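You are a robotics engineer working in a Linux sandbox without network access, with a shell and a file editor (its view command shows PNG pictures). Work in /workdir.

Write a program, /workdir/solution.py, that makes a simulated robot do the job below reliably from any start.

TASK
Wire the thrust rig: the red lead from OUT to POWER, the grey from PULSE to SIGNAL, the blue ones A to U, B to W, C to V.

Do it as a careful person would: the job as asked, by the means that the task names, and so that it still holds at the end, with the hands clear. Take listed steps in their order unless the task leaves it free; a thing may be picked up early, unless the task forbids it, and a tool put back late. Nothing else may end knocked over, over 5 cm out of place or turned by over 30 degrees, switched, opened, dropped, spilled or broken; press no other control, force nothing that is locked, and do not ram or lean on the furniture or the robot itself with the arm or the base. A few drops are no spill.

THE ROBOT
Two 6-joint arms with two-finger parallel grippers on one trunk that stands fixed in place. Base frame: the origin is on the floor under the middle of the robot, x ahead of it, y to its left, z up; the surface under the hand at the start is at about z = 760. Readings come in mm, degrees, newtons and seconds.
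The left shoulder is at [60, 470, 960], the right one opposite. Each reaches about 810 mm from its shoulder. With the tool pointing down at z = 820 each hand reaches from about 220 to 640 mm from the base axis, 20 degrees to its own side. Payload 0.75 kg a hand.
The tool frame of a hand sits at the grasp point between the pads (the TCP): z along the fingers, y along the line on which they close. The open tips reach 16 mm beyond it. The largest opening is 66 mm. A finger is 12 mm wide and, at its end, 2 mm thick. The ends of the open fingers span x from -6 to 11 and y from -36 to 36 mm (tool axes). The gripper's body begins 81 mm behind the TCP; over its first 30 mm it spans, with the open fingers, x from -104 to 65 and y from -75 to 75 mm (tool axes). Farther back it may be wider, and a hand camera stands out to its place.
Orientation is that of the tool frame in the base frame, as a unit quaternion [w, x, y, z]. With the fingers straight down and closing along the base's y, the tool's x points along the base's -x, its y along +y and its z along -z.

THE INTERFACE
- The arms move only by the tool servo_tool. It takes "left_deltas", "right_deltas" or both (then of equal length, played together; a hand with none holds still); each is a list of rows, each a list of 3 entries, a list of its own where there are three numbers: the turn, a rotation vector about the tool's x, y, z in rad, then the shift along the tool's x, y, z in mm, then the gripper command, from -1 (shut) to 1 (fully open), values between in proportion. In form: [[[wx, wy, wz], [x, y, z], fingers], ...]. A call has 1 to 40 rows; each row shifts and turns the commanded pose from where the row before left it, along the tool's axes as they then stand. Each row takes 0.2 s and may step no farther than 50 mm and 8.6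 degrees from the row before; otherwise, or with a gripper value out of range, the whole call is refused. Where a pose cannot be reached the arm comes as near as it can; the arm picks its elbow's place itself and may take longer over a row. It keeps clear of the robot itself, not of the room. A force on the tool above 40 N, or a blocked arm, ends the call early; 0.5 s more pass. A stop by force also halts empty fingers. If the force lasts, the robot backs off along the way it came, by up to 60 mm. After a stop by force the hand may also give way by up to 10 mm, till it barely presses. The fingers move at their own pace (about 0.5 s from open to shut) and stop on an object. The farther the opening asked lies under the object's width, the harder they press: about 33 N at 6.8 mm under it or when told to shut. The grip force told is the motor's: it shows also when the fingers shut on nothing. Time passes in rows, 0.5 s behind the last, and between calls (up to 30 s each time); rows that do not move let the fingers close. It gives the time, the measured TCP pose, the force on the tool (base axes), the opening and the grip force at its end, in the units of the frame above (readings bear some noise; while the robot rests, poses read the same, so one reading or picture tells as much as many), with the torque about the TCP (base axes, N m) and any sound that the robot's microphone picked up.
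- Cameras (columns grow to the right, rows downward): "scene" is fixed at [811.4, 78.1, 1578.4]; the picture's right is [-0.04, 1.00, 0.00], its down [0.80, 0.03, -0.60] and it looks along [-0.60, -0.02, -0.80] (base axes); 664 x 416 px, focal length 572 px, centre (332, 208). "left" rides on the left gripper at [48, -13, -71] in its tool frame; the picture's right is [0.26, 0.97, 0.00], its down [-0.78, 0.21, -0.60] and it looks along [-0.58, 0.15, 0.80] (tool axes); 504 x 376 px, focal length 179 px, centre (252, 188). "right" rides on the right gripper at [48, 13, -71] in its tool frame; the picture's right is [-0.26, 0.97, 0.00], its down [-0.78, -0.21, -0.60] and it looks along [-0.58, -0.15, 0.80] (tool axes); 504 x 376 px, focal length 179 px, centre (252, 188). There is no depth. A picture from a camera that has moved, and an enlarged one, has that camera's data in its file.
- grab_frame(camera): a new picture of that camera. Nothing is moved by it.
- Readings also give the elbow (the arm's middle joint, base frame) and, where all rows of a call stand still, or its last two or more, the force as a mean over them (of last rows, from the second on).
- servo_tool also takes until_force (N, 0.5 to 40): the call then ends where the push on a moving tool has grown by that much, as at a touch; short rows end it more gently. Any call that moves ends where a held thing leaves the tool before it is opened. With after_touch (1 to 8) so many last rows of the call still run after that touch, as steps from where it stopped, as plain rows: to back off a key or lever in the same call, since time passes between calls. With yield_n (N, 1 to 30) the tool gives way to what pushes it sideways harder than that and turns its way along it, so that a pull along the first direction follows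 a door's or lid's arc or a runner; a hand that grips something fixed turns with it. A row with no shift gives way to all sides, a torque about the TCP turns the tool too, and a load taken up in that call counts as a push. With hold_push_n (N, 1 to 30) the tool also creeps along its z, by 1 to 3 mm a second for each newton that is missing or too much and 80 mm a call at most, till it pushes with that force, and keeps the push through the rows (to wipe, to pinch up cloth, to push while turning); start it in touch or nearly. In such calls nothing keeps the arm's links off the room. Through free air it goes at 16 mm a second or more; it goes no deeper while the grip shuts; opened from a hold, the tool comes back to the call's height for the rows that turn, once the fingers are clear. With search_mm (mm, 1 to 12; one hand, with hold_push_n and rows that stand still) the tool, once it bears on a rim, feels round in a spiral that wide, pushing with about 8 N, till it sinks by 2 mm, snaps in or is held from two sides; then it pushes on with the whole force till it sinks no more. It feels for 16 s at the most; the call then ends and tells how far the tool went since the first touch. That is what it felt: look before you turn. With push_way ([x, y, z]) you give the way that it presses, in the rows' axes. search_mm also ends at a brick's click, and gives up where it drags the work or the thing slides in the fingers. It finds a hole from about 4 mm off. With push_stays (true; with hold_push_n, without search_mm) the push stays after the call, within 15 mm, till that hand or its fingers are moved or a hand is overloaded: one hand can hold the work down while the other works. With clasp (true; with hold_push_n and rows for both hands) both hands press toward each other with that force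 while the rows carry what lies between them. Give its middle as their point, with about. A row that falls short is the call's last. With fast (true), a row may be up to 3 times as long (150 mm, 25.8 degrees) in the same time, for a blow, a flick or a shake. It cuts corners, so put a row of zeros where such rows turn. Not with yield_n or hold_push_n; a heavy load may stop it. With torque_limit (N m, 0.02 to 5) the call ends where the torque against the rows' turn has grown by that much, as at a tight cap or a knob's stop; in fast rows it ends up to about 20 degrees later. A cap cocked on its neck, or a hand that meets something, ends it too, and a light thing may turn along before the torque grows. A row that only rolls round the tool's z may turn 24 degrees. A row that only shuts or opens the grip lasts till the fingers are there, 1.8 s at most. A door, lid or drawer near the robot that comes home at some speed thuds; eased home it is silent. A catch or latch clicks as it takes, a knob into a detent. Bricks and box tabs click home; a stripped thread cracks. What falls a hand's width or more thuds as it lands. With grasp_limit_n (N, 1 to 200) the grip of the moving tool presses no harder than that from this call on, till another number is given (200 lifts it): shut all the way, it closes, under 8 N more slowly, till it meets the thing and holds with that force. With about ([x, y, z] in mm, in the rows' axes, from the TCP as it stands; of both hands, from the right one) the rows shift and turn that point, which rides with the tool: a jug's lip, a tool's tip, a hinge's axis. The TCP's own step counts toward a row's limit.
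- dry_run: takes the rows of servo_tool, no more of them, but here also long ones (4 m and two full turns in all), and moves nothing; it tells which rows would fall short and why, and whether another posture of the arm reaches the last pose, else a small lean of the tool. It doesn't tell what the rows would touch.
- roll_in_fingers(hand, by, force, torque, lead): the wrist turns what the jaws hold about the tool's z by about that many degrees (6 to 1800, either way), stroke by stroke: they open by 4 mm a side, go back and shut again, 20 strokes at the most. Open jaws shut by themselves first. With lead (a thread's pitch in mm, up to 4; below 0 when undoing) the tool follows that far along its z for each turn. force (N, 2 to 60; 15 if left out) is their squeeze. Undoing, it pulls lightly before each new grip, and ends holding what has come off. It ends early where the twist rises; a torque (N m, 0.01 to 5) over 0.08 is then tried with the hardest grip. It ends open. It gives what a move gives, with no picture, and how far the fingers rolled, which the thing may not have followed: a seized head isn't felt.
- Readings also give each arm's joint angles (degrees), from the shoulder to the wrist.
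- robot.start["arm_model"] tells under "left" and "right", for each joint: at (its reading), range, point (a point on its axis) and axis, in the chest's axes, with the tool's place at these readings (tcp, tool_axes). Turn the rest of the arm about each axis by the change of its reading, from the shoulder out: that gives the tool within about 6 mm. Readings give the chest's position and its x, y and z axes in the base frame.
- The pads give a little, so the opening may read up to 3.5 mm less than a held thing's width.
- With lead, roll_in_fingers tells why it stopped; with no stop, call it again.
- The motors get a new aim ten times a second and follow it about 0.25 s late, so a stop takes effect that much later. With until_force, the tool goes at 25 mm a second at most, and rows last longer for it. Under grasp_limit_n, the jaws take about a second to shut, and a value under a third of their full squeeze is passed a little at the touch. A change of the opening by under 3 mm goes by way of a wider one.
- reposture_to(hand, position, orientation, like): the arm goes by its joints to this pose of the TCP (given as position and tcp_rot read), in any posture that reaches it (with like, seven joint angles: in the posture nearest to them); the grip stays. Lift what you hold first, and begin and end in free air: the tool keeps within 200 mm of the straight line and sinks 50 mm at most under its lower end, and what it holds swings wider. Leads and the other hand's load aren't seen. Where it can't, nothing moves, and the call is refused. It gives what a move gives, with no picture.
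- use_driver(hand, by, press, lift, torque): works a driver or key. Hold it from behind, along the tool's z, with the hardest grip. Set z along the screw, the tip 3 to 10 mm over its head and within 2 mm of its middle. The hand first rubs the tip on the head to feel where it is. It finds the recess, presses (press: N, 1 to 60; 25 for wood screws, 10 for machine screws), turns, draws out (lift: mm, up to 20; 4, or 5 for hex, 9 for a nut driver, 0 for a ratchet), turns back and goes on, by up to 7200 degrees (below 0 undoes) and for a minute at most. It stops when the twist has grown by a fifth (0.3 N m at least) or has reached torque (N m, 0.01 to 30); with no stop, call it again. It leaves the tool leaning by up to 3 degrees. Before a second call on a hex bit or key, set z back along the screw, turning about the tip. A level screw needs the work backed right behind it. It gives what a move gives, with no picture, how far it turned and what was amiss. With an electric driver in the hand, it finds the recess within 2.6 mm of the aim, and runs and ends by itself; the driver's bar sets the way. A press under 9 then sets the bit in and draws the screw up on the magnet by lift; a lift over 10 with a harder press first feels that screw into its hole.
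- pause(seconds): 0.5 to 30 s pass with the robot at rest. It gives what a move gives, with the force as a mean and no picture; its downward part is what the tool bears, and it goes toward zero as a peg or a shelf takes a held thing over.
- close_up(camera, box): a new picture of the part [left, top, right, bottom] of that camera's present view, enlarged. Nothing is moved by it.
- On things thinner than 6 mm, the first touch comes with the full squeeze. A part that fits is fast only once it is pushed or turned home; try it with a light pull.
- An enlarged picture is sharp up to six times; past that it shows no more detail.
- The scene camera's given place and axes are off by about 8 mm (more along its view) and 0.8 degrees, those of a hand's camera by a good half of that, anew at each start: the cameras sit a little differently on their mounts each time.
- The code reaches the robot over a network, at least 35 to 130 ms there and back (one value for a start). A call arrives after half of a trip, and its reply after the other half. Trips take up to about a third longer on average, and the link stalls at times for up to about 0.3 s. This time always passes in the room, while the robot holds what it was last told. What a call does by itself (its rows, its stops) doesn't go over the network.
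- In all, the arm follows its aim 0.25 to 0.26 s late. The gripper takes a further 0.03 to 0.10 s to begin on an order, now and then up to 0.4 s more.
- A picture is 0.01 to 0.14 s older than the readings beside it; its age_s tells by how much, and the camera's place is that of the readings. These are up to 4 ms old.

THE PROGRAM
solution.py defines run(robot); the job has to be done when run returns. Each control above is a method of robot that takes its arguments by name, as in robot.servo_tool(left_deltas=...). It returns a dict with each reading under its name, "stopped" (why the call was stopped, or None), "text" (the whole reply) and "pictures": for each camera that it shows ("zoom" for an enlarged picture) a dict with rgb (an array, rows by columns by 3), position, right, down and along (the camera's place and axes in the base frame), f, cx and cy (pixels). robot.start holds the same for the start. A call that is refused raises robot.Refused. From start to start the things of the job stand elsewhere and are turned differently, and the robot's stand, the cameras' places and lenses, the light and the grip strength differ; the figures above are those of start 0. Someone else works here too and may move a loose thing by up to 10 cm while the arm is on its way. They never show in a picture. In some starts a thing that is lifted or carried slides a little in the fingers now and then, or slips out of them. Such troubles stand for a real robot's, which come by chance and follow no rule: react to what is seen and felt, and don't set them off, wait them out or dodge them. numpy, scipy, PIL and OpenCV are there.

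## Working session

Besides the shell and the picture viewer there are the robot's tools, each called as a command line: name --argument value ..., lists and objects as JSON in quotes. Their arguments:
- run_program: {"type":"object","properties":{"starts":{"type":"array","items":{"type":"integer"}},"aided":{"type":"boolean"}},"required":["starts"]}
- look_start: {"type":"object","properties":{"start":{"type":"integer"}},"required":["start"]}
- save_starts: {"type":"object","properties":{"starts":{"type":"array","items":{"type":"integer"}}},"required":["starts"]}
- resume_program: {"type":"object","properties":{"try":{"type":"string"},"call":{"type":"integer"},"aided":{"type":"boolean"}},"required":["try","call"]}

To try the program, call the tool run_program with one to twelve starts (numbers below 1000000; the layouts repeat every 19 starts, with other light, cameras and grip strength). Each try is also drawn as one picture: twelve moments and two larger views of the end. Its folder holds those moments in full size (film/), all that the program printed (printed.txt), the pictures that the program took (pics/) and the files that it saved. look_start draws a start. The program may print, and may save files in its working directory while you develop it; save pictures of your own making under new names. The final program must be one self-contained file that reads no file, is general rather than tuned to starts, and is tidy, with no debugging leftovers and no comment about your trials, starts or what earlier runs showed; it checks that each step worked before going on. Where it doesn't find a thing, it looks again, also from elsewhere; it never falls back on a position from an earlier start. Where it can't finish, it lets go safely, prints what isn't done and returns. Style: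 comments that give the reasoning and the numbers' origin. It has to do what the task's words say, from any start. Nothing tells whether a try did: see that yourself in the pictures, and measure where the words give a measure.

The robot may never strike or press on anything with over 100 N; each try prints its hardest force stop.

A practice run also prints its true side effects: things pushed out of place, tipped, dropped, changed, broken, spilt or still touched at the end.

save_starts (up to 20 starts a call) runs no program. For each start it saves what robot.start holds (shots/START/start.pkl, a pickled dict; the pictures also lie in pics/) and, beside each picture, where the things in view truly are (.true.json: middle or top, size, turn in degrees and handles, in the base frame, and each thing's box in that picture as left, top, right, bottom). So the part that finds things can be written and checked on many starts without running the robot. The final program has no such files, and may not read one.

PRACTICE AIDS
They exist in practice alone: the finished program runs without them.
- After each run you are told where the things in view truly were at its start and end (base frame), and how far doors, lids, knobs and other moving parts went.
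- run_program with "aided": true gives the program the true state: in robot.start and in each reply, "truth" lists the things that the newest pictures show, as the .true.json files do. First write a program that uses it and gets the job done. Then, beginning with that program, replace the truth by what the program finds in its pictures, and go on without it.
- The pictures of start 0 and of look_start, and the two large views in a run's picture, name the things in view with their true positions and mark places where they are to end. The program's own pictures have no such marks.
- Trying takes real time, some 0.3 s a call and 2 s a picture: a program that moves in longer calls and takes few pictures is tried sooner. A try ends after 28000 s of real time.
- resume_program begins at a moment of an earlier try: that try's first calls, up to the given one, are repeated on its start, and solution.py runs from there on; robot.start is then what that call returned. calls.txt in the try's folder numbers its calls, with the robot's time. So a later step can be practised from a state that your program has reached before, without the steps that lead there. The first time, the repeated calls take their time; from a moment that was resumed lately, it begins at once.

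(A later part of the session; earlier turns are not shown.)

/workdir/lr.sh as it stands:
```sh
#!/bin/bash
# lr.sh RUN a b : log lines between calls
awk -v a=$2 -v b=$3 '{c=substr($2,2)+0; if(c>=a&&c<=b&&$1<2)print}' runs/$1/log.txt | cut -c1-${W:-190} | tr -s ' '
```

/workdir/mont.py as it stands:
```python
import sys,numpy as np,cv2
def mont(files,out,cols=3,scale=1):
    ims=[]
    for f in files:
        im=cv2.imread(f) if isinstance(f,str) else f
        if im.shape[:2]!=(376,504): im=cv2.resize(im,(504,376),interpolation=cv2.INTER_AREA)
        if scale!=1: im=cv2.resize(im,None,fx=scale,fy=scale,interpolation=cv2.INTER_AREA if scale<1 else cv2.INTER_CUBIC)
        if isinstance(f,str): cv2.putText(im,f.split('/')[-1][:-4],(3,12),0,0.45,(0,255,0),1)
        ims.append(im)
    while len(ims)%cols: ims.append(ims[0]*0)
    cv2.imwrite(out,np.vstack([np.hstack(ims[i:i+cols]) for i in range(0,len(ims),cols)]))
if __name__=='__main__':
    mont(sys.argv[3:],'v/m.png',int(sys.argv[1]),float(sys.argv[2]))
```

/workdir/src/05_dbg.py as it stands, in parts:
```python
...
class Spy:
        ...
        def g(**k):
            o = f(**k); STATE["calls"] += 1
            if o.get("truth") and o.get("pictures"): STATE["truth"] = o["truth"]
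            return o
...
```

```bash
cd /workdir && cat > /tmp/j2.py <<'E'
import sys
sys.argv=['x','021*','023*']
sys.path.insert(0,'/workdir')
from jam import *
S=[r for r in R if len(r['press'])>1]
for r in S:r['k']=len(r['press'])-1 if r['ok'] else 8
S.sort(key=lambda r:-r['k'])
for r in S[:34]:
    p=r['press']
    print(r['run'],r['call'],'%-6s'%r['name'],r['side'][0],r['k'],'pitch',r['pitch'],'roll',r['roll'],'lean',r['lean'],'pad',r['pad'],'held',np.array(r['held']),round(r['hang'][1],1),'pin',r['pin'] and np.array(r['pin']),'tip',np.array(p[0][1]),np.array(p[-1][1]),'ang',np.array(p[0][2][1:]),np.array(p[-1][2][1:]))
S=[r for r in S if r['name'] not in('OUT','POWER')]
k=np.array([r['k'] for r in S])
from scipy.stats import spearmanr
sg=lambda r:1 if r['side']=='left' else -1
F=dict(pitch=lambda r:r['pitch'],roll=lambda r:abs(r['roll']),lean=lambda r:r['lean'],padx=lambda r:r['pad'][0],padz=lambda r:r['pad'][1],hx=lambda r:r['held'][0],hy=lambda r:r['held'][1]*sg(r),hz=lambda r:r['held'][2],hang=lambda r:r['hang'][1],piny=lambda r:(r['pin'] or [0,0])[0]*sg(r),pinz=lambda r:(r['pin'] or [0,0])[1],x0=lambda r:r['press'][0][1][0]-r['press'][0][0][0],y0=lambda r:r['press'][0][1][1]*sg(r),z0=lambda r:r['press'][0][1][2],p0=lambda r:r['press'][0][2][1],yaw0=lambda r:r['press'][0][2][2]*sg(r),p1=lambda r:r['press'][1][2][1],yaw1=lambda r:r['press'][1][2][2]*sg(r),fy=lambda r:r['press'][1][3][1]*sg(r),fz=lambda r:r['press'][1][3][2])
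for n,f in F.items():
    v=np.array([f(r) for r in S]);print(n,'mean %.2f sd %.2f  rho %.2f  abs-dev rho %.2f'%(v.mean(),v.std(),spearmanr(v,k)[0],spearmanr(abs(v-np.median(v)),k)[0]))
E
python3 /tmp/j2.py | tr -s ' '
```

```text
021/51 484 SIGNAL l 8 pitch 20 roll -21 lean 0 pad [-13.0, -2.0] held [-0.7 0.1 0.2] -2.6 pin [-0.4 -0.7] tip [ 8.7 -0.1 -0. ] [13.1 0.9 0.9] ang [-0.4 0.8] [-1.3 -0.7]
021/52 662 A r 8 pitch 20 roll 35 lean 0 pad [-13.0, -2.0] held [ 0.6 -0.3 0.8] -1.4 pin [ 0.6 -0.1] tip [ 7.7 1.4 -0.5] [13.1 -0.6 0.8] ang [ 1.2 -0. ] [0.3 0.1]
023/61 633 W r 8 pitch 20 roll 0 lean 0 pad [-13.0, -2.0] held [-0.5 -1.3 0.8] -2.8 pin [-0.3 -1. ] tip [ 7.8 -0.4 -1.8] [13. -0.4 -1.3] ang [1.3 0.7] [0.5 2.1]
023/61 802 W r 8 pitch 20 roll 0 lean 0 pad [-13.0, -2.0] held [ 0.3 -1. 0.6] -1.1 pin [-0.3 -0.2] tip [ 6.8 -0.4 -0.9] [12. -0.2 0.4] ang [ 1.5 -0.6] [0.3 1.6]
023/63 389 PULSE l 8 pitch 14 roll 0 lean -12 pad [-13.0, 0.7] held [-0.6 0.9 3.3] -7.4 pin [ 0.2 -0.8] tip [ 8.6 0.1 -0.3] [12.4 -0.1 0.5] ang [ 1.3 -0.1] [ 0.8 -3.3]
023/63 562 A r 8 pitch 20 roll 35 lean 0 pad [-13.0, -2.0] held [-0.4 -0.4 -0.4] -0.6 pin [ 1.1 -0.7] tip [ 7.1 1.2 -0.8] [11. 0.2 1. ] ang [ 0.8 -1.9] [0.7 0.5]
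023/63 1016 C r 8 pitch 14 roll 14 lean 0 pad [-13.0, -2.0] held [-0.3 -0.3 -0. ] -0.7 pin [ 0.2 -0.8] tip [ 7. 0.3 -0.8] [12.5 0.3 -0.8] ang [0.9 0.8] [0.2 0.8]
023/66 399 SIGNAL l 8 pitch 20 roll -14 lean 0 pad [-13.0, -2.0] held [-0.3 -0.6 -1.2] 0.8 pin [0.9 1.4] tip [ 6.6 -1.4 0.1] [ 8.8 -1. 0.3] ang [1.6 0.4] [1. 0.9]
023/68 459 PULSE l 8 pitch 14 roll 0 lean -12 pad [-13.0, 0.7] held [-0.5 0.7 4. ] -8.7 pin [ 0.1 -1.4] tip [ 8.5 0.4 -0.4] [11.5 0.7 -0.1] ang [0.7 2.5] [0. 0.9]
023/68 634 U r 8 pitch 20 roll 7 lean 0 pad [-13.0, -2.0] held [-0.6 -0.4 1.1] -4.0 pin [ 0.6 -0.9] tip [ 7.4 0.3 -0.6] [12. 0.7 0.2] ang [0.8 0.1] [0.1 1.2]
023/68 997 C r 8 pitch 20 roll 28 lean 0 pad [-13.0, -2.0] held [ 0.7 -0.3 0.6] -0.7 pin [ 0.5 -0.4] tip [7.2 0.9 0. ] [11.8 1.3 1.3] ang [0.8 0.6] [-0.1 4.4]
023/71 486 SIGNAL l 8 pitch 20 roll -28 lean 0 pad [-13.0, -2.0] held [-0.2 0.4 0.7] -2.5 pin None tip [ 8.6 -0. -0.1] [12.9 0.3 -0.1] ang [1.6 0.2] [ 1. -0.6]
021/59 694 W r 6 pitch 20 roll 0 lean 0 pad [-13.0, -2.0] held [ 1.1 -0.8 1.6] -1.9 pin [-0. -0.8] tip [ 6.6 -0.3 -0.2] [12.7 -0.7 0.7] ang [ 1.1 -1. ] [0.2 1.1]
023/64 427 PULSE l 6 pitch 20 roll 0 lean -12 pad [-13.0, 0.7] held [0.2 0.9 0.8] -1.4 pin [-0.7 -0.6] tip [ 9.4 0.2 -1.1] [15.9 0.5 -0.1] ang [0.9 1.1] [-0. -0.2]
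023/64 634 W r 6 pitch 20 roll 0 lean 0 pad [-13.0, -2.0] held [-0.1 -0.6 0.6] -1.9 pin [ 0.5 -0.4] tip [ 6.7 -0. -0. ] [13.4 0.4 1.4] ang [ 0.5 -0.8] [-0.6 2. ]
021/49 755 C r 5 pitch 20 roll 28 lean 0 pad [-13.0, -2.0] held [ 1. -0.3 0.6] -0.2 pin [ 0.4 -0. ] tip [6.6 0.4 0. ] [12.1 0.8 0.9] ang [1. 0.] [0.5 2.5]
021/51 884 V r 5 pitch 20 roll 0 lean 0 pad [-13.0, -2.0] held [ 1.1 -0.3 0.8] -0.4 pin [-0. -0.4] tip [6.8 0.1 0.3] [12.6 -0.4 1.7] ang [0.9 0.2] [0.1 1.6]
021/59 836 V r 5 pitch 20 roll 0 lean 0 pad [-13.0, -2.0] held [ 0.2 -0.4 0.3] -0.9 pin [ 0.3 -0.2] tip [ 6.9 0.1 -0.2] [12.7 -0.2 1.1] ang [ 1.7 -0.3] [0.8 1.7]
023/62 586 U r 5 pitch 20 roll 7 lean 11 pad [-13.0, 0.7] held [ 1.1 -0.5 0.6] 0.3 pin [ 0. -0.2] tip [ 7.5 0.4 -0.3] [13.7 0.9 2.3] ang [0.7 0.3] [-0.2 3.6]
023/72 663 W r 5 pitch 20 roll 0 lean 0 pad [-13.0, -2.0] held [ 0.6 -0.5 1. ] -1.8 pin [-0. -0.2] tip [ 7.6 -0.3 -0.2] [13.3 -0.4 1.9] ang [ 0.5 -1.1] [-0.7 0.4]
023/72 803 V r 5 pitch 20 roll 0 lean 0 pad [-13.0, -2.0] held [ 0.1 -0.7 1.3] -3.3 pin [-0.3 -0.6] tip [ 7.5 -0.2 -0.5] [14.6 -0. 1.2] ang [0.7 0.7] [-0.2 2.4]
021/49 808 V r 4 pitch 20 roll 0 lean 0 pad [-13.0, -2.0] held [ 0.8 -0.3 0.3] 0.2 pin [ 0.1 -0. ] tip [6.5 0. 0.1] [12.1 0. 0.2] ang [1.1 0.2] [0.3 1.7]
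021/51 639 U r 4 pitch 20 roll 0 lean 5 pad [-13.0, -2.0] held [ 3.5 -0.1 0.7] -0.5 pin [-0. -0.4] tip [ 7.6 0. -0.6] [12.6 -0.4 0.9] ang [1.1 0.9] [0.5 2.6]
021/51 743 W r 4 pitch 20 roll 0 lean 0 pad [-13.0, -2.0] held [ 0.6 -0.6 0.7] -1.0 pin [-0. -0.4] tip [ 7. -0.1 -0.1] [12.7 -0.3 1.4] ang [0.9 0.7] [-0.1 2.5]
021/52 609 PULSE l 4 pitch 20 roll 0 lean 0 pad [-13.0, -2.0] held [0.1 0.7 0.6] -1.4 pin [ 0. -1.] tip [ 8.1 -0.1 0.1] [13.4 -0.2 0.1] ang [ 1.3 -0.6] [-0.1 -2.3]
021/52 768 B r 4 pitch 20 roll 21 lean 0 pad [-13.0, -2.0] held [-0.6 -0.4 1. ] -3.4 pin [ 0.3 -0.5] tip [ 7.5 0.1 -0.1] [14.3 -1. 0.9] ang [ 0.4 -0.2] [-1.5 0.8]
021/53 552 SIGNAL l 4 pitch 20 roll -21 lean 0 pad [-13.0, -2.0] held [-1. 0.3 2.3] -4.2 pin [-0.8 -1. ] tip [ 8.3 -0.4 -0.5] [15.3 -0.6 -0.3] ang [0.6 0.2] [-1.2 -1.4]
021/55 494 A r 4 pitch 20 roll 21 lean 0 pad [-13.0, -2.0] held [ 0.2 -0.3 0. ] -0.4 pin [0.6 0.2] tip [7.4 0.2 0. ] [13.8 -0.8 1.9] ang [1.2 0. ] [0.3 1. ]
021/56 479 A r 4 pitch 20 roll 21 lean 0 pad [-13.0, -2.0] held [-0.1 -0.3 -0.5] 0.1 pin [ 0.3 -0.1] tip [ 7. 1.1 -0.5] [13.4 0.2 0.6] ang [ 0.5 -2.5] [-0.8 -0.1]
021/56 531 U r 4 pitch 20 roll 0 lean 12 pad [-13.0, 0.7] held [ 0.6 -0.3 -0.4] 1.3 pin [-0. 0.] tip [ 7.6 0.2 -0.6] [13.3 -0.6 1. ] ang [ 1.1 -1.3] [ 0.6 -0.1]
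021/59 952 U r 4 pitch 20 roll 0 lean -2 pad [-13.0, 0.7] held [ 0.4 -0.7 0.8] -1.4 pin [ 0.3 -0.4] tip [ 6.8 0.1 -0.3] [13. -0.2 0.2] ang [ 1.1 -0.1] [0.1 1.9]
021/60 656 B r 4 pitch 20 roll 7 lean 0 pad [-13.0, -2.0] held [ 0.7 -0.6 1.3] -1.7 pin [ 0.9 -0.1] tip [6.6 0.9 0.3] [13.4 0.6 2.7] ang [ 0.7 -1.8] [-0.5 0.6]
023/61 424 PULSE l 4 pitch 20 roll -14 lean -12 pad [-13.0, 0.7] held [ 0.9 -0.5 1.9] -5.0 pin [-0. -0.8] tip [ 8.9 -0.5 -0.8] [14.6 -0.4 -0.4] ang [ 1. -0.2] [-0.1 -1.4]
023/61 529 U r 4 pitch 20 roll 0 lean 1 pad [-13.0, 0.7] held [ 0.6 -1.1 1.1] -1.5 pin [-0.5 -0.6] tip [ 7.6 -0.2 -0.5] [13.8 -0.5 0.2] ang [ 0.2 -0.7] [-0.8 0.8]
pitch mean 19.47 sd 2.22 rho 0.07 abs-dev rho -0.14
roll mean 6.23 sd 10.24 rho 0.16 abs-dev rho 0.16
lean mean -0.39 sd 4.94 rho -0.02 abs-dev rho 0.04
padx mean -13.01 sd 0.64 rho 0.07 abs-dev rho -0.04
padz mean -1.60 sd 0.98 rho 0.10 abs-dev rho 0.10
hx mean 0.34 sd 0.60 rho -0.10 abs-dev rho 0.14
hy mean 0.35 sd 0.32 rho 0.35 abs-dev rho 0.14
hz mean 0.74 sd 1.17 rho 0.13 abs-dev rho -0.06
hang mean -1.50 sd 2.42 rho -0.18 abs-dev rho -0.06
piny mean -0.13 sd 0.31 rho -0.11 abs-dev rho 0.18
pinz mean -0.18 sd 0.47 rho -0.39 abs-dev rho 0.04
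x0 mean -4.48 sd 0.68 rho 0.06 abs-dev rho 0.01
y0 mean -0.29 sd 0.48 rho 0.21 abs-dev rho 0.01
z0 mean -0.14 sd 0.56 rho -0.27 abs-dev rho -0.13
p0 mean 0.63 sd 0.49 rho 0.27 abs-dev rho -0.07
yaw0 mean 0.53 sd 0.68 rho -0.19 abs-dev rho 0.12
p1 mean 0.37 sd 0.58 rho 0.43 abs-dev rho -0.06
yaw1 mean 0.03 sd 0.75 rho -0.12 abs-dev rho 0.07
fy mean -3.46 sd 4.92 rho 0.06 abs-dev rho -0.06
fz mean -3.68 sd 1.46 rho 0.28 abs-dev rho 0.01
```

```bash
cd /workdir && cat > /tmp/j3.py <<'E'
import sys
sys.argv=['x','021*','023*']
sys.path.insert(0,'/workdir')
from jam import *
np.set_printoptions(precision=2)
S=[r for r in R if len(r['press'])>1 and r['name'] not in('OUT','POWER') and r['pin']]
for r in S:r['k']=len(r['press'])-1 if r['ok'] else 7
k=np.array([r['k'] for r in S]);f=np.array([0,15,20,24,27.5,30,31.5,34])[k]
sg=lambda r:1 if r['side']=='left' else -1
def loc(r,v):
    a=np.radians(r['roll']);return np.array([np.cos(a)*v[0]+np.sin(a)*v[1],-np.sin(a)*v[0]+np.cos(a)*v[1]])*[sg(r),1]
F=dict(one=lambda r:1,grey=lambda r:r['name'] in('PULSE','SIGNAL'),roll=lambda r:abs(r['roll'])/10,hy=lambda r:r['held'][1]*sg(r),hang=lambda r:r['hang'][1],piny=lambda r:loc(r,r['pin'])[0],pinz=lambda r:loc(r,r['pin'])[1],y0=lambda r:loc(r,r['press'][0][1][1:])[0],z0=lambda r:loc(r,r['press'][0][1][1:])[1],p0=lambda r:r['press'][0][2][1],yaw0=lambda r:r['press'][0][2][2]*sg(r),padz=lambda r:r['pad'][1],pitch=lambda r:r['pitch']-20)
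X=np.array([[g(r) for g in F.values()] for r in S],float)
b,*_=np.linalg.lstsq(X,f,rcond=None);res=f-X@b;se=np.sqrt(np.diag(np.linalg.inv(X.T@X)))*res.std()
for n,v,s,x in zip(F,b,se,X.T):print('%-6s %.2f +- %.2f   (mean %.2f sd %.2f)'%(n,v,s,x.mean(),x.std()))
print(f.mean(),f.std(),res.std())
t=X[:,list(F).index('p0')]-2*X[:,list(F).index('pinz')]
for a in np.arange(-2,4,0.7):
    m=(t>=a)&(t<a+0.7)
    if m.any():print(round(a,1),m.sum(),f[m].mean().round(1),np.bincount(k[m],minlength=8)[1:])
E
python3 /tmp/j3.py; cat mkres.py; cat src/05_dbg.py; cat build.py
```

```text
one    20.29 +- 0.99   (mean 1.00 sd 0.00)
grey   -0.61 +- 0.82   (mean 0.25 sd 0.43)
roll   1.76 +- 0.37   (mean 0.59 sd 1.00)
hy     1.90 +- 1.07   (mean 0.35 sd 0.31)
hang   -0.13 +- 0.15   (mean -1.52 sd 2.48)
piny   -1.98 +- 0.99   (mean -0.11 sd 0.30)
pinz   -2.69 +- 0.69   (mean -0.23 sd 0.49)
y0     2.67 +- 0.89   (mean -0.25 sd 0.41)
z0     -0.08 +- 0.59   (mean -0.22 sd 0.56)
p0     3.53 +- 0.63   (mean 0.65 sd 0.48)
yaw0   -0.53 +- 0.43   (mean 0.55 sd 0.67)
padz   0.62 +- 0.33   (mean -1.57 sd 1.01)
pitch  0.33 +- 0.15   (mean -0.61 sd 2.01)
23.03846153846154 4.804834315350662 3.7067355386446685
-2.0 3 23.0 [1 1 0 0 0 0 1]
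-1.3 4 20.0 [0 4 0 0 0 0 0]
-0.6 22 19.2 [ 6 14  1  1  0  0  0]
0.1 37 20.8 [ 7 15 14  1  0  0  0]
0.8 41 23.4 [ 4 15  7 10  3  1  1]
1.5 54 24.4 [ 1 13 25  8  3  1  3]
2.2 13 27.1 [0 2 4 3 0 1 3]
2.9 7 28.7 [0 1 1 2 0 0 3]
"""mkres.py RUN CALL body.py : builds solution.py that resumes RUN at CALL with its calibration; body.py defines go(job)"""
import sys,pickle,base64,subprocess,zlib,numpy as np
run,call,body=sys.argv[1:4]
K=pickle.load(open('runs/%s/keep.pkl'%run,'rb'));st=K['start']
st={k:v for k,v in st.items() if k not in('text','truth')}
st['pictures']={k:dict(v,rgb=np.zeros_like(v['rgb'])) for k,v in st['pictures'].items()}
e=[e for e in K['end'] if e['call']<=int(call)+30][-1];f=[s for s in K['survey'] if s['call']<=int(call)+30][-1]['filled']
blob=base64.b64encode(zlib.compress(pickle.dumps((st,e['rig'],e['errors'],f)))).decode()
open('exp/_res.py','w').write('''
import base64,zlib
def run(robot):
    st,state,errors,filled=pickle.loads(zlib.decompress(base64.b64decode("%s")))
    robot.start=st;KEEP['start']=st;STATE['calls']=%s
    job=Job(robot);job.rig.state=state;job.room.filled=set(filled)
    for a in job.arms:a.errors=errors[a.side];a.opening=6.0
    job.body.servo({a.side+"_deltas":[a.row(a.q,a.q)] for a in job.arms})
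    for a in job.arms:a.aim=a.q.copy()
    job.find_rig=lambda:None;job.calibrate=lambda arm:None
    go(job)
def film(job):
    r=job.body.robot.close_up(camera="scene",box=[130,40,610,300])
    keep("film",rgb=np.array(r["pictures"]["zoom"]["rgb"],np.uint8))
'''%(blob,call)+open(body).read())
subprocess.run(['python3','build.py','exp/_res.py'])
import pickle, time, os
import numpy as np
np.set_printoptions(precision=2, suppress=True, linewidth=200)
LOG = []
RADII = []
PIN_STATS = []
KEEP = {}
STATE = {"calls": 0, "clock": 0}
def log(level, *a):
    LOG.append((level, "[%d %.0fs] " % (STATE["calls"], STATE["clock"]) + " ".join("%.2f" % x if isinstance(x, float) else str(x) for x in a)))
def log_reply(r, short):
    STATE["clock"] = r["clock"]
    extra = {k: v for k, v in r.items() if not k.startswith(("left_", "right_", "chest")) and k not in ("clock", "text", "pictures", "truth", "stopped", "stops so far") and "allow" not in k}
    if short or extra: log(1, "REPLY", r["stopped"], extra)
class Spy:
    def __init__(s, robot): s.r = robot; s.start = robot.start; s.Refused = robot.Refused
    def __getattr__(s, n):
        f = getattr(s.r, n)
        def g(**k):
            o = f(**k); STATE["calls"] += 1
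            if o.get("truth") and o.get("pictures"): STATE["truth"] = o["truth"]
            return o
        return g
def plain(o):
    if type(o).__name__ == "View":
        return dict(VIEW=1, side=o.arm.side, jpg=cv2.imencode(".jpg", o.rgb, [cv2.IMWRITE_JPEG_QUALITY, 97, cv2.IMWRITE_JPEG_SAMPLING_FACTOR, cv2.IMWRITE_JPEG_SAMPLING_FACTOR_444])[1], **{k: v for k, v in o.__dict__.items() if k in ("nominal_f", "centre", "width", "q", "tcp", "tool", "place", "axes", "f")})
    if type(o).__name__ == "Plug": return dict(PLUG=1, **{k: plain(v) for k, v in o.__dict__.items() if k != 'mate'})
    if isinstance(o, dict): return {k: plain(v) for k, v in o.items()}
    if isinstance(o, (list, tuple)): return [plain(v) for v in o]
    if isinstance(o, np.ndarray): return o.copy()
    return o
def keep(tag, **k):
    KEEP.setdefault(tag, []).append(plain(dict(k, call=STATE["calls"], truth=STATE.get("truth"))))
def flush():
    open("log.txt", "w").write("\n".join("%d %s" % l for l in LOG))
    pickle.dump(KEEP, open("keep.pkl", "wb"))
"""build.py dbg|final|<exp file>: concatenates src/ into solution.py (and lib.py for offline use)."""
import sys,glob,re
mode=sys.argv[1]
parts=[open(f).read().rstrip()+'\n' for f in sorted(glob.glob('src/*.py')) if 'dbg' not in f]
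code='\n\n'.join(parts);dbg=open('src/05_dbg.py').read()
open('lib.py','w').write(dbg+code+'''
def revive(o,arms):
    if isinstance(o,dict):
        if 'VIEW' in o:
            v=View.__new__(View);v.__dict__.update(o);v.arm=arms[o['side']];v.rgb=cv2.imdecode(o['jpg'],1);return v
        if 'PLUG' in o:
            v=Plug.__new__(Plug);v.__dict__.update({k:revive(x,arms) for k,x in o.items()});return v
        return {k:revive(x,arms) for k,x in o.items()}
    if isinstance(o,list):return [revive(x,arms) for x in o]
    return o
def load(run):
    K=pickle.load(open(run+'/keep.pkl','rb'));st=K.pop('start');arms={s:Arm(st,s) for s in('left','right')}
    return revive(K,arms),arms
''')
if mode=='final':
    code=''.join(l for l in code.splitlines(True) if not l.rstrip().endswith('# DBG'))
else:
    if mode!='dbg':code+='\n\n'+open(mode).read()
    code=dbg+code+'''
_run=run
def run(robot):
    KEEP['start']={k:v for k,v in robot.start.items()};t=time.time();c=time.process_time()
    try:_run(Spy(robot))
    except Exception:
        import traceback;log(0,traceback.format_exc());print(traceback.format_exc()[-900:])
    finally:log(0,'real',time.time()-t,'cpu',time.process_time()-c);flush()
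'''
open('solution.py','w').write(code)
```

```bash
cd /workdir; W=600 ./lr.sh 023_start69 515 950 | grep -E "SURVEY|TROUBLE|PLUG|hover" | sed -e 's/rOUT.*gSIGNAL([^)]*)//'; cat src/60_survey.py
```

```text
0 [519 656s] SURVEY m142 rss365  bA(-12,0,35.0|0 s0.76 L313/41) b(-158,-278,6.5|88 s0.69 L311/27) b(-101,-275,6.5|86 s0.59 L311/27) b(-44,-53,6.5|-15 s0.59 L313/41) b(-89,-304,6.5|91 s0.58 L308/23) b(-35,-291,6.5|91 s0.58 L308/23)
0 [519 656s] PLUG U [-44.33 -53.19] cost 0.00 right pitch 20 open 26 pad [-13. -2.] lean 0 roll 0
1 [521 669s] hover [-1.26 0.72 0.16] 6.66 [ 2.5 -3.39] 0.96
1 [523 670s] hover [-1.12 0.46 -1.04] 5.46 [ 2.03 -3.62] 0.92
0 [570 713s] SURVEY m146 rss367  bA(-12,0,35.2|0 s0.83 L310/0) b(-35,-291,6.5|91 s0.70 L309/28) b(-158,-278,6.5|88 s0.62 L311/27) b(-101,-275,6.5|87 s0.51 L311/27) b(-89,-304,6.5|91 s0.49 L309/28)
0 [570 713s] TROUBLE a blue plug is not to be seen
0 [595 735s] SURVEY m139 rss368  bA(-11,1,35.0|0 s0.78 L304/199) b(-157,-278,6.5|88 s0.68 L311/25) b(-14,9,45.2|0 s0.61 L186/199) b(-100,-276,6.5|86 s0.60 L311/25) b(-35,-291,6.5|90 s0.60 L308/28) b(-89,-305,6.5|91 s0.51 L308/28)
0 [595 735s] PLUG B [-157.97 -278.64] cost 0.00 right pitch 20 open 26 pad [-13. -2.] lean 0 roll 0
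1 [597 750s] hover [-0.49 -0.38 -0.89] 5.61 [ 2.44 -1.01] 0.94
1 [599 751s] hover [-0.03 0.29 -1.6 ] 4.90 [ 2.29 -5. ] 0.92
0 [646 804s] SURVEY m8 rss385  bA(-12,0,35.2|0 s0.81 L311/0) bB(-12,-41,34.8|0 s0.78 L314/29) b(-89,-304,6.5|91 s0.53 L309/30) b(-74,-227,6.5|-52 s0.52 L314/29) b(-35,-291,6.5|92 s0.50 L309/30)
0 [646 804s] TROUBLE a blue plug is not to be seen
0 [671 826s] SURVEY m9 rss385  bA(-11,0,35.2|0 s0.77 L301/182) bB(-12,-41,35.0|0 s0.78 L315/23) b(-35,-291,6.5|90 s0.65 L309/29) b(-14,8,44.9|0 s0.62 L301/182) b(-89,-304,6.5|91 s0.51 L309/29) b(-74,-227,6.5|-54 s0.50 L315/23)
0 [671 826s] PLUG W [ -74.06 -227.6 ] cost 0.00 right pitch 20 open 26 pad [-13. -2.] lean 0 roll 0
1 [673 841s] hover [-0.24 1.22 -0.67] 5.83 [ 2.58 -1.57] 0.97
1 [675 843s] hover [-0.31 0.78 -1.03] 5.47 [ 2.05 -4.5 ] 0.95
0 [721 885s] SURVEY m136 rss385  bA(-11,0,35.3|0 s0.77 L315/21) bB(-12,-41,35.0|0 s0.83 L310/0) bU(-12,-151,35.1|0 s0.72 L315/21) b(-35,-291,6.5|91 s0.63 L310/25) b(-89,-304,6.5|91 s0.59 L310/25)
0 [721 885s] TROUBLE a blue plug is not to be seen
0 [746 907s] SURVEY m0 rss385  bA(-11,0,35.2|0 s0.77 L333/72) bB(-12,-41,34.9|0 s0.85 L333/72) b(-14,10,45.6|1 s0.88 L341/102) b(-14,-31,44.5|1 s0.83 L341/102) b(-35,-291,6.5|90 s0.60 L308/27) b(-89,-305,6.5|91 s0.50 L308/27)
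0 [782 952s] SURVEY m138 rss385  bA(-11,0,35.3|0 s0.77 L311/0) bB(-12,-41,35.0|0 s0.85 L314/20) bW(-12,-239,36.3|0 s0.65 L314/20) b(-59,-339,6.0|59 s0.70 L312/23) b(-100,-315,6.5|56 s0.56 L312/23)
0 [782 952s] TROUBLE a blue plug is not to be seen
0 [807 974s] SURVEY m0 rss385  bA(-12,0,35.1|0 s0.81 L337/84) bB(-12,-41,34.9|0 s0.85 L335/80) b(-14,-33,42.6|-1 s0.86 L337/84) b(-59,-339,6.5|58 s0.67 L311/23) b(-14,8,44.4|0 s0.63 L335/80) b(-99,-315,6.5|56 s0.56 L311/23)
0 [807 974s] PLUG C [ -99.96 -315.28] cost 0.00 right pitch 20 open 26 pad [-13. -2.] lean 0 roll 0
1 [809 991s] hover [ 0.1 0.91 -0.77] 5.73 [ 2.54 -1.27] 0.92
1 [811 993s] hover [ 0.76 1.37 -2.16] 4.34 [ 4.43 -3.52] 0.93
0 [857 1037s] SURVEY m18 rss385  bA(-12,0,35.1|0 s0.73 L311/0) bB(-12,-41,34.9|0 s0.78 L314/18) bC(-12,-83,34.9|0 s0.80 L314/29) bW(-12,-239,36.6|0 s0.64 L314/18) b(-78,-276,6.5|-56 s0.57 L314/29)
0 [857 1037s] TROUBLE a blue plug is not to be seen
0 [882 1060s] SURVEY m3 rss385  bA(-11,1,35.0|0 s0.77 L326/56) bB(-11,-40,34.8|0 s0.83 L326/56) bC(-12,-83,34.9|0 s0.86 L311/59) b(-13,-32,42.9|2 s0.86 L312/177) b(-15,-70,45.3|-11 s0.85 L312/177) b(-14,9,44.9|0 s0.67 L311/59)
0 [882 1060s] PLUG V [-14.25 9.28] cost 3.84 right pitch 20 open 26 pad [-13. 0.7] lean -9 roll 0
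1 [884 1075s] hover [-1.92 -6.44 -3.72] 41.17 [2.45 2.92] 0.72
1 [886 1077s] hover [ 0.02 -5.92 -4.12] 40.77 [-13.1 14.04] 0.38
0 [893 1085s] TROUBLE the fingers closed to 0.0 mm, which is not a plug held squarely
0 [918 1098s] SURVEY m0 rss434  bA(-13,0,34.3|0 s0.77 L324/56) bB(-11,-41,34.9|0 s0.85 L332/89) bC(-12,-83,35.1|0 s0.81 L327/128) b(-10,-50,27.4|-1 s0.92 L324/56) b(-15,-28,46.1|-1 s0.83 L327/128) b(-15,12,46.5|0 s0.83 L332/89)
0 [918 1098s] PLUG V [-15.16 -28.55] cost 3.73 right pitch 20 open 26 pad [-13. 0.7] lean -4 roll 0
1 [920 1112s] hover [-5.53 3.33 0.74] 46.87 [ 0.71 19.37] 0.05
0 [920 1112s] TROUBLE the blue plug is not where it was
0 [945 1126s] SURVEY m6 rss434  bA(-11,1,34.8|0 s0.76 L327/56) bB(-12,-41,35.0|0 s0.79 L327/56) bC(-12,-83,35.0|0 s0.86 L314/30) b(-14,12,48.4|-1 s0.81 L25/0) b(-78,-276,6.5|-56 s0.53 L314/30)
0 [945 1126s] PLUG V [ -78.76 -276.38] cost 0.00 right pitch 20 open 26 pad [-13. -2.] lean 0 roll 0
1 [947 1142s] hover [ 0.74 0.83 -0.82] 5.68 [ 2.43 -1.53] 0.97
1 [949 1144s] hover [ 0.82 0.29 -1.5 ] 5.00 [ 2.79 -2.56] 0.94
# ---------------------------------------------------------------------------------------------------
# The leads on the table, from several views
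# ---------------------------------------------------------------------------------------------------

COLOURS = ("red", "grey", "blue")
PLUG_COUNT = {"red": 2, "grey": 2, "blue": 6}
CABLE_RADIUS = 1.9
CABLE_LENGTH = 312.0  # from boot to boot, as traced in pictures

# The space in front of and beside the boxes, cut into cells (rig frame).
GRID_CORNER = np.array([-250.0, -490.0, -SOCKET_HEIGHT - 3.5])
GRID_CELL = np.array([2.0, 2.0, 2.5])
GRID_SHAPE = (160, 530, 34)


def pixel_values(image, pixels):
    return ndimage.map_coordinates(image, pixels.T[::-1], order=1, output=np.float32)


def behind_boxes(eye, points):
    """Which points (rig frame) one of the boxes hides from the eye."""
    with np.errstate(divide="ignore", invalid="ignore"):
        crossings = (BOXES + [[-2], [2]] - eye) / (points - eye)[:, None, None]
    enters, leaves = crossings.min(2).max(2), crossings.max(2).min(2)
    return ((enters < leaves) & (enters < 1)).any(1)


def evidence(view):
    """Six channels from 0 to 1: red, grey, blue, not behind a finger, thin, too bright to tell."""
    free = ~behind_fingers(view, 2.0)
    red, grey, blue = (likeness(view.rgb, colour) * free for colour in COLOURS)
    # The varnish's sheen is greyish too, but stays warmer than a lead until its red channel is full;
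    # what is that white speaks neither for grey nor against it.
    r, _, b = np.moveaxis(view.rgb.astype(np.float32), -1, 0)
    grey *= ramp((b + 8) / (r + 8), 0.78, 0.88)
    white = grey * ramp(r, 243, 251)
    level = cv2.blur(r, (2, 2))
    thin = ramp(cv2.morphologyEx(level, cv2.MORPH_TOPHAT, np.ones((11, 11))) / (level + 8), 0.1, 0.2)
    picture = np.dstack([red, grey - white, blue, free, thin, white]).astype(np.float32)
    return np.maximum(picture, 0.5 * cv2.dilate(picture, np.ones((3, 3))))  # poses are a pixel off


def carve_level(rig, pictures, level):
    """For each colour, how surely each cell at one height holds a lead: all views that see the cell have to
    agree. That removes glare and whatever else only looks like a lead from one side."""
    corner, maps = GRID_CORNER + GRID_CELL * [0, 0, level], {}
    for view, picture in pictures.items():
        lens = np.array([[view.f, 0, view.centre[0]], [0, view.f, view.centre[1]], [0, 0, 1]]) @ view.axes.T
        plane = np.column_stack([rig.axes[:, 1] * GRID_CELL[1], rig.axes[:, 0] * GRID_CELL[0], rig.world(corner) - view.place])
        maps[view] = cv2.warpPerspective(picture, lens @ plane, GRID_SHAPE[1::-1], flags=cv2.INTER_LINEAR | cv2.WARP_INVERSE_MAP)
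    rows, columns = np.nonzero(sum(np.maximum(np.maximum(m[..., 0], m[..., 1]), m[..., 2]) for m in maps.values()) > 1)
    local = corner + np.column_stack([rows, columns, 0 * rows]) * GRID_CELL
    beside = local[:, 0] > -2
    yes, no = np.zeros((2, 3, len(local)))
    for view, seen_there in maps.items():
        *likes, seen, thin, white = seen_there[rows, columns].T
        # Beyond the table's edge all is grey; there only what is thin and brighter than its ground counts.
        likes[1] *= np.maximum(thin, local[:, 0] > TABLE_FRONT + 0.6 * (corner[2] + SOCKET_HEIGHT))
        weight = ramp(np.linalg.norm(local - rig.local(view.place), axis=1), 560, 480)
        weight[beside] *= ~behind_boxes(rig.local(view.place), local[beside])
        yes += weight * likes
        no += weight * (seen - np.maximum(likes, 0.8 * np.max(likes, 0)))  # another lead may lie in front
        no[1] -= 0.9 * weight * np.minimum(white, seen - likes[1])
    # Grey cannot be told from the boxes' tops, nor from the motor's stand.
    yes *= box_distance(local, BOXES) > 2
    yes[1] *= (box_distance(local * [1, 1, 0], BOXES) > 4) & (box_distance(local, BOXES[3:]) > 30) & (local[:, 1] > -300)
    sure = np.zeros((3,) + GRID_SHAPE[:2], np.float32)
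    sure[:, rows, columns] = ramp(yes / (yes + no + 1e-6), 0.55, 0.9) * ramp(yes, 1.2, 2.0)
    return sure


def carve(rig, views):
    pictures = {view: evidence(view) for view in views}
    return dict(zip(COLOURS, np.stack([carve_level(rig, pictures, level) for level in range(GRID_SHAPE[2])], -1)))


def centre_points(volume):
    """Points about 3 mm apart along the middle of whatever fills the volume (rig frame), and which of them
    are sure. The faint ones, where the views disagree by a little, only serve to bridge gaps."""
    blur = (0.7, 0.7, 1.2)
    smooth = ndimage.gaussian_filter(volume, blur, mode="constant")
    ridge = (smooth > 0.06) & (smooth >= ndimage.maximum_filter(smooth, (1, 1, 5)))
    cells = np.argwhere(ridge & (smooth > 0.8 * ndimage.maximum_filter(smooth, (3, 3, 5))))
    cells = cells[np.argsort(-smooth[tuple(cells.T)])]
    around = np.array(list(itertools.product((-1, 0, 1), (-1, 0, 1), range(-2, 3))))
    near = np.clip(cells[:, None] + around, 0, np.array(GRID_SHAPE) - 1)
    weights = smooth[tuple(np.moveaxis(near, -1, 0))] ** 2
    points = GRID_CORNER + GRID_CELL * (near * weights[..., None]).sum(1) / weights.sum(1, keepdims=True)
    kept = np.ones(len(points), bool)
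    for k, crowd in enumerate(cKDTree(points * [1, 1, 0.5]).query_ball_point(points * [1, 1, 0.5], 2.4)):
        if kept[k]:
            kept[crowd] = False
            kept[k] = True
    return points[kept], smooth[tuple(cells[kept].T)] > 0.25


def plug_pattern():
    """Places round a level plug's middle, with weights: for the body and the boot, against what is round."""
    parts = ((1.0, (-10, -6, -2, 2, 6, 10), (-4.5, 0, 4.5)), (0.2, (-15, -17), (-2, 0, 2)),
             (0.3, (-22, -26, -30, -34, -38), (0,)), (-0.25, (-10, -5, 0, 5, 10), (-9.5, 9.5)),
             (-0.15, (-18, -22), (-7, 7)), (-0.25, (16, 19), (-5, -3, 3, 5)), (-0.2, (22, 26, 30, 34, 38), (0,)))
    return np.array([(x, y, 0, weight / len(xs) / len(ys)) for weight, xs, ys in parts for x in xs for y in ys])


def plug_guesses(volume):
    """Middles (rig frame) and headings of what is as thick as a plug and shaped like one, best first."""
    cells = np.argwhere(ndimage.uniform_filter(volume, (5, 5, 1)) > 0.7)
    cells = cells[(cells[:, 2] >= 4) & (cells[:, 2] % 2 == 0)]  # level 4 is the middle of a lying plug
    pattern, headings = plug_pattern(), np.arange(36) * 10 * DEG
    scores = np.zeros((len(cells), len(headings)))
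    for k, heading in enumerate(headings):
        places = cells[:, None] + pattern[:, :3] @ turn(UP * heading).T / GRID_CELL
        scores[:, k] = ndimage.map_coordinates(volume, places.T, order=1).T @ pattern[:, 3] - 0.006 * cells[:, 2]
    middles, best, guesses = GRID_CORNER + cells * GRID_CELL, scores.max(1), []
    while len(guesses) < 12 and len(best) and best.max() > 0.85:
        k = best.argmax()
        guesses.append((middles[k], headings[scores[k].argmax()], best[k]))
        offsets = np.abs((middles - middles[k]) @ turn(UP * guesses[-1][1]))
        best[(offsets[:, 0] < 22) & (offsets[:, 1] < 11) & (offsets[:, 2] < 21)] = 0
    return guesses


def trace_cables(points, sure, plugs):
    """The smoothest way along the points from each plug's boot to each other's: {(i, j): (cost, path)};
    (i, i) is as much of a plug's cable as can be followed safely. The search runs over links between points,
    so that it can charge for the bend from link to link and go straight on where cables cross."""
    ends = np.array([plug.at(-BODY_LENGTH - np.array([1.0, BOOT_LENGTH])) for plug in plugs]).reshape(-1, 3)
    nodes = np.vstack([ends, points])
    flat = nodes * [1, 1, 0.6]  # heights are less sure than places
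    tree = cKDTree(flat)
    links = tree.query_pairs(26.0, output_type="ndarray")
    links = links[((links >= len(ends)) | (links % 2 == 1)).all(1)]
    links = links[np.linalg.norm(flat[links[:, 0]] - flat[links[:, 1]], axis=1) > 5]
    links = np.vstack([np.arange(len(ends)).reshape(-1, 2), links])
    lengths = np.linalg.norm(flat[links[:, 0]] - flat[links[:, 1]], axis=1)
    along = np.linspace(flat[links[:, 0]], flat[links[:, 1]], 7)[1:-1]
    astray = sum(share * ramp(near.query(along)[0], 1.8, 3.2).mean(0)
                 for share, near in ((0.75, tree), (0.25, cKDTree(flat[np.r_[[True] * len(ends), sure]]))))
    astray[:len(plugs)] = 0
    costs = lengths * (0.01 + 0.8 * astray) + 0.4 * np.maximum(lengths - 11, 0)
    reverse = len(links)
    links, costs = np.vstack([links, links[:, ::-1]]), np.tile(costs, 2)
    ways = unit(flat[links[:, 1]] - flat[links[:, 0]])
    leaves, reaches = (sparse.csr_matrix((np.ones(len(links)), (np.arange(len(links)), links[:, k])),
                                         shape=(len(links), len(nodes))) for k in (0, 1))
    before, after = (reaches @ leaves.T).nonzero()
    bends = np.arccos(np.clip((ways[before] * ways[after]).sum(1), -1, 1))
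    gentle = bends < 75 * DEG
    graph = sparse.csr_matrix(((costs[after] + 12 * bends ** 2)[gentle], (before[gentle], after[gentle])),
                              shape=(len(links),) * 2)
    totals, previous = csgraph.dijkstra(graph, indices=np.arange(len(plugs)), return_predecessors=True)
    spans = np.linalg.norm(nodes[links[:, 1]] - nodes[links[:, 0]], axis=1)
    runs = np.tile(spans, (len(plugs), 1)) * (previous >= 0)  # from the boot to each link's end, by doubling
    back = np.where(previous >= 0, previous, np.arange(len(links)))
    for _ in range(7):
        runs, back = runs + np.take_along_axis(runs, back, 1), np.take_along_axis(back, back, 1)

    def way_to(i, link):
        path = [nodes[links[link, 1]]]
        while previous[i, link] >= 0:
            path.append(nodes[links[link, 0]])
            link = previous[i, link]
        return np.array(path[::-1])

    traces, opposite = {}, np.roll(np.arange(len(links)), reverse)
    for i in range(len(plugs)):
        traces[i, i] = 0, way_to(i, np.argmax(np.where((totals[i] < 25) & (runs[i] < CABLE_LENGTH), runs[i], -1)))
    # Where a cable touches itself the smoothest way is a short cut. So the ways from both ends may meet in
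    # any link, and their sum has to be as long as a cable.
    for i, j in itertools.combinations(range(len(plugs)), 2):
        excess = runs[i] + runs[j, opposite] - spans - CABLE_LENGTH
        through = totals[i] + totals[j, opposite] + 25 * np.log1p((excess / 15) ** 2)
        link = through.argmin()
        if through[link] < np.inf:
            path = np.vstack([way_to(i, link), way_to(j, opposite[link])[-3::-1]])
            traces[i, j], traces[j, i] = (through[link], path), (through[link], path[::-1])
    return traces


def path_lengths(path):
    return np.r_[0, np.cumsum(np.linalg.norm(np.diff(path, axis=0), axis=1))]


def pairings(items):
    """All ways to pair the items off; of an odd number, one stays single."""
    if len(items) < 2:
        return [[]]
    ways = [[(items[0], mate)] + rest for mate in items[1:] for rest in pairings([k for k in items[1:] if k != mate])]
    return ways + (pairings(items[1:]) if len(items) % 2 else [])


def resample(path, along=None):
    """The points at these distances along a path; by default one every 3 mm."""
    lengths = path_lengths(path)
    along = np.linspace(0, lengths[-1], int(lengths[-1] / 3) + 1) if along is None else along
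    return np.stack([np.interp(along, lengths, path[:, k]) for k in range(3)], -1)


class Survey:
    """What lies where. plugs: all that were found, each with its socket, its mate and its cable's path as
    far as it has them. points: places along all cables."""

    def __init__(self, rig, views, filled):
        self.rig, self.views, self.plugs = rig, views, []
        self.clouds = {}  # DBG
        masks = {view: behind_fingers(view, 2.0) for view in views}
        self.hidden = lambda view, points: ((pixel_values(masks[view], view.project(points)) > 0)
                                            | behind_boxes(rig.local(view.place), rig.local(points) - [3, 0, 0]))
        points = []
        for colour, volume in carve(rig, views).items():
            plugs = self.find_plugs(colour, volume, filled)
            cloud, sure = centre_points(volume)
            cloud = rig.world(cloud)
            self.clouds[colour] = cloud[sure]  # DBG
            cable = np.all([plug.distance(cloud) > 2 for plug in plugs] + [np.ones_like(sure)], 0)
            if plugs:
                self.pair(plugs, cloud[cable], sure[cable])
            cloud = cloud[cable & sure]
            points += [plug.cable for k, plug in enumerate(plugs) if plug.mate not in plugs[:k]]
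            # The cloud has phantoms between parallel cables, so it counts only if the traces are not complete.
            if sum(plug.traced for plug in plugs) < PLUG_COUNT[colour]:
                points.append(cloud[cKDTree(np.vstack(points + [np.zeros(3)])).query(cloud)[0] > 5])
            self.plugs += plugs
        self.points = np.vstack(points)

    def fit(self, guess, spread):
        views = sorted(self.views, key=lambda view: np.linalg.norm(view.place - guess.middle))[:5]
        return fit_plug(guess, views, spread, (3, 2, 2, 1.5, 1.5), self.hidden)

    def find_plugs(self, colour, volume, filled):
        rig, plugs = self.rig, []
        for name in (name for name in SOCKETS if name in filled and SOCKETS[name][0] == colour):
            core = np.array([[x, SOCKETS[name][1] + y, 0] for x in (-6, -10, -14, -18, -22) for y in (-4, 0, 4)])
            share = ndimage.map_coordinates(volume, ((core - GRID_CORNER) / GRID_CELL).T, order=1).mean()
            if share > 0.3:
                # It went in at some roll, and a tug on its cable may have drawn it out by a few millimetres.
                guesses = [Plug(colour, rig.socket(name) - out * rig.axes[:, 0], rig.axes @ turn([roll * DEG, 0, 0]))
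                           for out in (0, 6) for roll in (-30, 0, 30)]
                plugs.append(max((self.fit(guess, [4, 0.7, 0.7, 15, 1, 1]) for guess in guesses), key=lambda fit: fit.support))
                plugs[-1].socket = name
        loose = []
        for middle, heading, score in plug_guesses(volume):
            plug = self.fit(lying_plug(colour, rig.world(middle), heading + rig.yaw), [3, 3, 4, 5, 8, 10])
            if plug.support < 0.5:  # a metal pin can pass for a grey cable
                flipped = self.fit(lying_plug(colour, plug.middle, plug.heading + np.pi), [3, 3, 4, 5, 8, 10])
                plug = flipped if flipped.support > plug.support + 0.15 else plug
            support = plug.support
            if plug.middle[2] < rig.table + BODY_HALF + 2 and np.abs(plug.axes[2, :2]).max() < 9 * DEG:
                # As good as flat on the table, which is surer than what the pictures say of height and tilt.
                plug = lying_plug(colour, np.r_[plug.middle[:2], rig.table + BODY_HALF], plug.heading)
            plug.support = support
            plug.score = score  # DBG
            loose.append(plug)
        for plug in sorted(loose, key=lambda plug: -plug.support):
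            if plug.support > 0.3 and all(np.linalg.norm(plug.middle - other.middle) > 11 for other in plugs):
                plugs.append(plug)
        self.rejected = getattr(self, "rejected", []) + [p for p in loose if p not in plugs[:PLUG_COUNT[colour]]]  # DBG
        return plugs[:PLUG_COUNT[colour]]

    def pair(self, plugs, points, sure):
        """Which plugs share a cable: the pairing whose traces are smooth, as long as a cable, and leave no
        cable over. Plugs that were put in as a pair are taken to be one unless the pictures clearly object."""
        traces = trace_cables(points, sure, plugs)

        def cost(pairing):
            total, gaps = 0.0, np.full(len(points), np.inf)
            for i, j in pairing:
                total -= 100 * ((plugs[i].socket, plugs[j].socket) in LEADS)
                if (i, j) not in traces:
                    total += 200
                    continue
                bends, path = traces[i, j]
                total += min(bends, 200)
                gaps = np.minimum(gaps, cKDTree(path).query(points)[0])
            return total + 0.5 * (gaps[sure] > 9).sum()

        ranked = sorted(pairings(list(range(len(plugs)))), key=cost)
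        self.margin = cost(ranked[1]) - cost(ranked[0]) if len(ranked) > 1 else np.inf  # DBG
        mates = dict(ranked[0] + [pair[::-1] for pair in ranked[0]])
        for k, plug in enumerate(plugs):
            plug.mate = plugs[mates[k]] if k in mates else None
            bends, path = traces.get((k, mates.get(k)), (np.inf, None))
            plug.traced = bends < 200 and abs(path_lengths(path)[-1] - CABLE_LENGTH) < 35
            plug.cable = resample(path if plug.traced else traces[k, k][1])
            plug.bends = traces.get((k, mates.get(k)), [0])[0]  # DBG
```

```bash
cd /workdir && cat viz.py sv.py; grep calibrated runs/023_start69/log.txt | cut -c1-400;  grep calibrated runs/023_start70/log.txt | cut -c1-400
```

```text
from lib import *
from mont import mont
import glob
def last(s): return sorted(glob.glob(f'runs/*_start{s}'))[-1]
def draw(v,*plugs,text=None):
    im=v.rgb[...,::-1].copy()
    for p,c in zip(plugs,itertools.cycle([(0,255,0),(0,255,255),(255,0,255)])):
        if p is None:continue
        for u in v.project(p.outline(v)[0]):
            if v.inside(u):cv2.circle(im,tuple((u*8).round().astype(int)),8,c,-1,cv2.LINE_AA,3)
        if v.inside(v.project(p.tip)):cv2.circle(im,tuple(v.project(p.tip).round().astype(int)),3,c,1)
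    if text:cv2.putText(im,str(text),(4,20),0,.7,(0,255,0),2)
    return im
def scene(run):
    K,arms=load(run);e=K['end'][-1]
    for k in arms:arms[k].errors=e['errors'][k]
    rig=Rig((arms['left'],arms['right']));rig.state=e['rig'];return K,arms,rig
def plan(S,text=''):
    rig=S.rig;x,y=np.meshgrid(np.arange(70,-226,-1.),np.arange(500,-490,-1.),indexing='ij');G=rig.world(np.stack([x,y,x*0-31],-1))
    best=np.zeros(x.shape);im=np.zeros(x.shape+(3,))
    for v in S.views:
        px=v.project(G);w=v.inside(px)*(-unit(G-v.place)[...,2])*(pixel_values(behind_fingers(v,2),px.reshape(-1,2)).reshape(x.shape)==0);m=w>best;im[m]=v.sample(G)[m];best=np.maximum(best,w)
    im=np.ascontiguousarray(im[...,::-1].astype(np.uint8))
    P=lambda p:tuple(int(round(k)) for k in(500-rig.local(p)[1],70-rig.local(p)[0]))
    for c,pts in S.clouds.items():
        for p in pts:cv2.circle(im,P(p),1 if p[2]-rig.table>14 else 0,{'red':(255,255,255),'grey':(0,0,0),'blue':(0,255,255)}[c],-1)
    for p in S.plugs:
        cv2.arrowedLine(im,P(p.tail),P(p.tip),(0,160,0) if p.socket else (0,255,0),1,cv2.LINE_AA,tipLength=.2)
        if p.mate:cv2.line(im,P(p.middle),P(p.mate.middle),(255,0,255) if p.cable is not None else (0,0,0),1)
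    cv2.putText(im,str(text),(4,20),0,.6,(0,255,0),2);return im
"""sv.py [raw] [y=a,b] run call... : plan pictures of the surveys that precede these calls"""
import sys
from viz import *
from multiprocessing import Pool
A=sys.argv[1:];raw=A[0]=='raw';A=A[raw:];Y=(500,-490)
if A[0].startswith('y='):Y=eval(A[0][2:]);A=A[1:]
jobs=[]
for a in A:
    if 'start' in a:jobs.append((a,[]))
    else:jobs[-1][1].append(int(a))
def one(j):
    run,calls=j;K,arms,rig=scene('runs/'+run);ims=[]
    for a in calls:
        s=[s for s in K['survey'] if s['call']<=a][-1]
        for v in s['views']:v.locate()
        if raw:ims+=[v.rgb[::-1,::-1,::-1] for v in s['views']];continue
        S=Survey(rig,s['views'],s['filled']);im=np.ascontiguousarray(plan(S)[:,500-Y[0]:500-Y[1]]);cv2.putText(im,run.split('start')[1]+' %d'%s['call'],(4,20),0,.6,(0,255,0),2);ims.append(im)
        if os.environ.get('V'):print(a,'m%.0f'%S.margin,' '.join('%s%s(%d,%d)%.2f/L%d/%d'%(p.colour[0],p.socket or '',*rig.local(p.middle)[:2],p.support,path_lengths(p.cable)[-1],p.bends) for p in S.plugs),'REJ',*['%s(%d,%d,%d)%.2f'%(p.colour[0],*rig.local(p.middle)+[0,0,35],p.support) for p in S.rejected])
    return ims
with Pool(2) as p:ims=sum(p.map(one,jobs,1),[])
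n=1 if len(ims)<4 and Y[0]-Y[1]>900 else min(len(ims),2000//ims[0].shape[1],int(os.environ.get('C',9)))
while len(ims)%n:ims.append(ims[0]*0)
cv2.imwrite('v/m.png',np.vstack([np.hstack(ims[k:k+n]) for k in range(0,len(ims),n)]))
0 [30 40s] calibrated [ 422.84 -111.89  796.15   -0.01] [ 8.45 -0.47 -3.56] [0.25 0.24 0.14 0.2  0.22 0.07 0.08 0.15 0.11 0.26 0.22 0.13 0.2  0.2 ]
0 [57 78s] calibrated [ 429.56 -108.36  796.2     0.01] [-11.52   0.78   8.76] [0.3  0.54 0.17 0.24 0.2  0.1  0.05 0.14 0.11 0.26 0.2  0.15 0.12 0.14 0.29 0.13 0.2  0.16 0.19 0.22 0.63 0.1  0.12 0.32 0.54 0.22]
0 [30 41s] calibrated [413.9  -64.86 796.32  -0.01] [ 6.34 -0.86 -7.42] [0.34 0.16 0.2  0.18 0.36 0.4  0.26 0.44 0.33 0.26 0.14 0.09 0.96 0.97]
0 [57 78s] calibrated [418.62 -60.94 795.18   0.  ] [-1.56 -1.79  4.35] [0.44 0.36 0.23 0.24 0.46 0.43 0.23 0.52 0.43 0.27 0.19 0.13 0.57 0.56 0.09 0.19 0.19 0.15 0.26 0.16 0.13 0.04 0.08 0.31 0.48 0.48]
```

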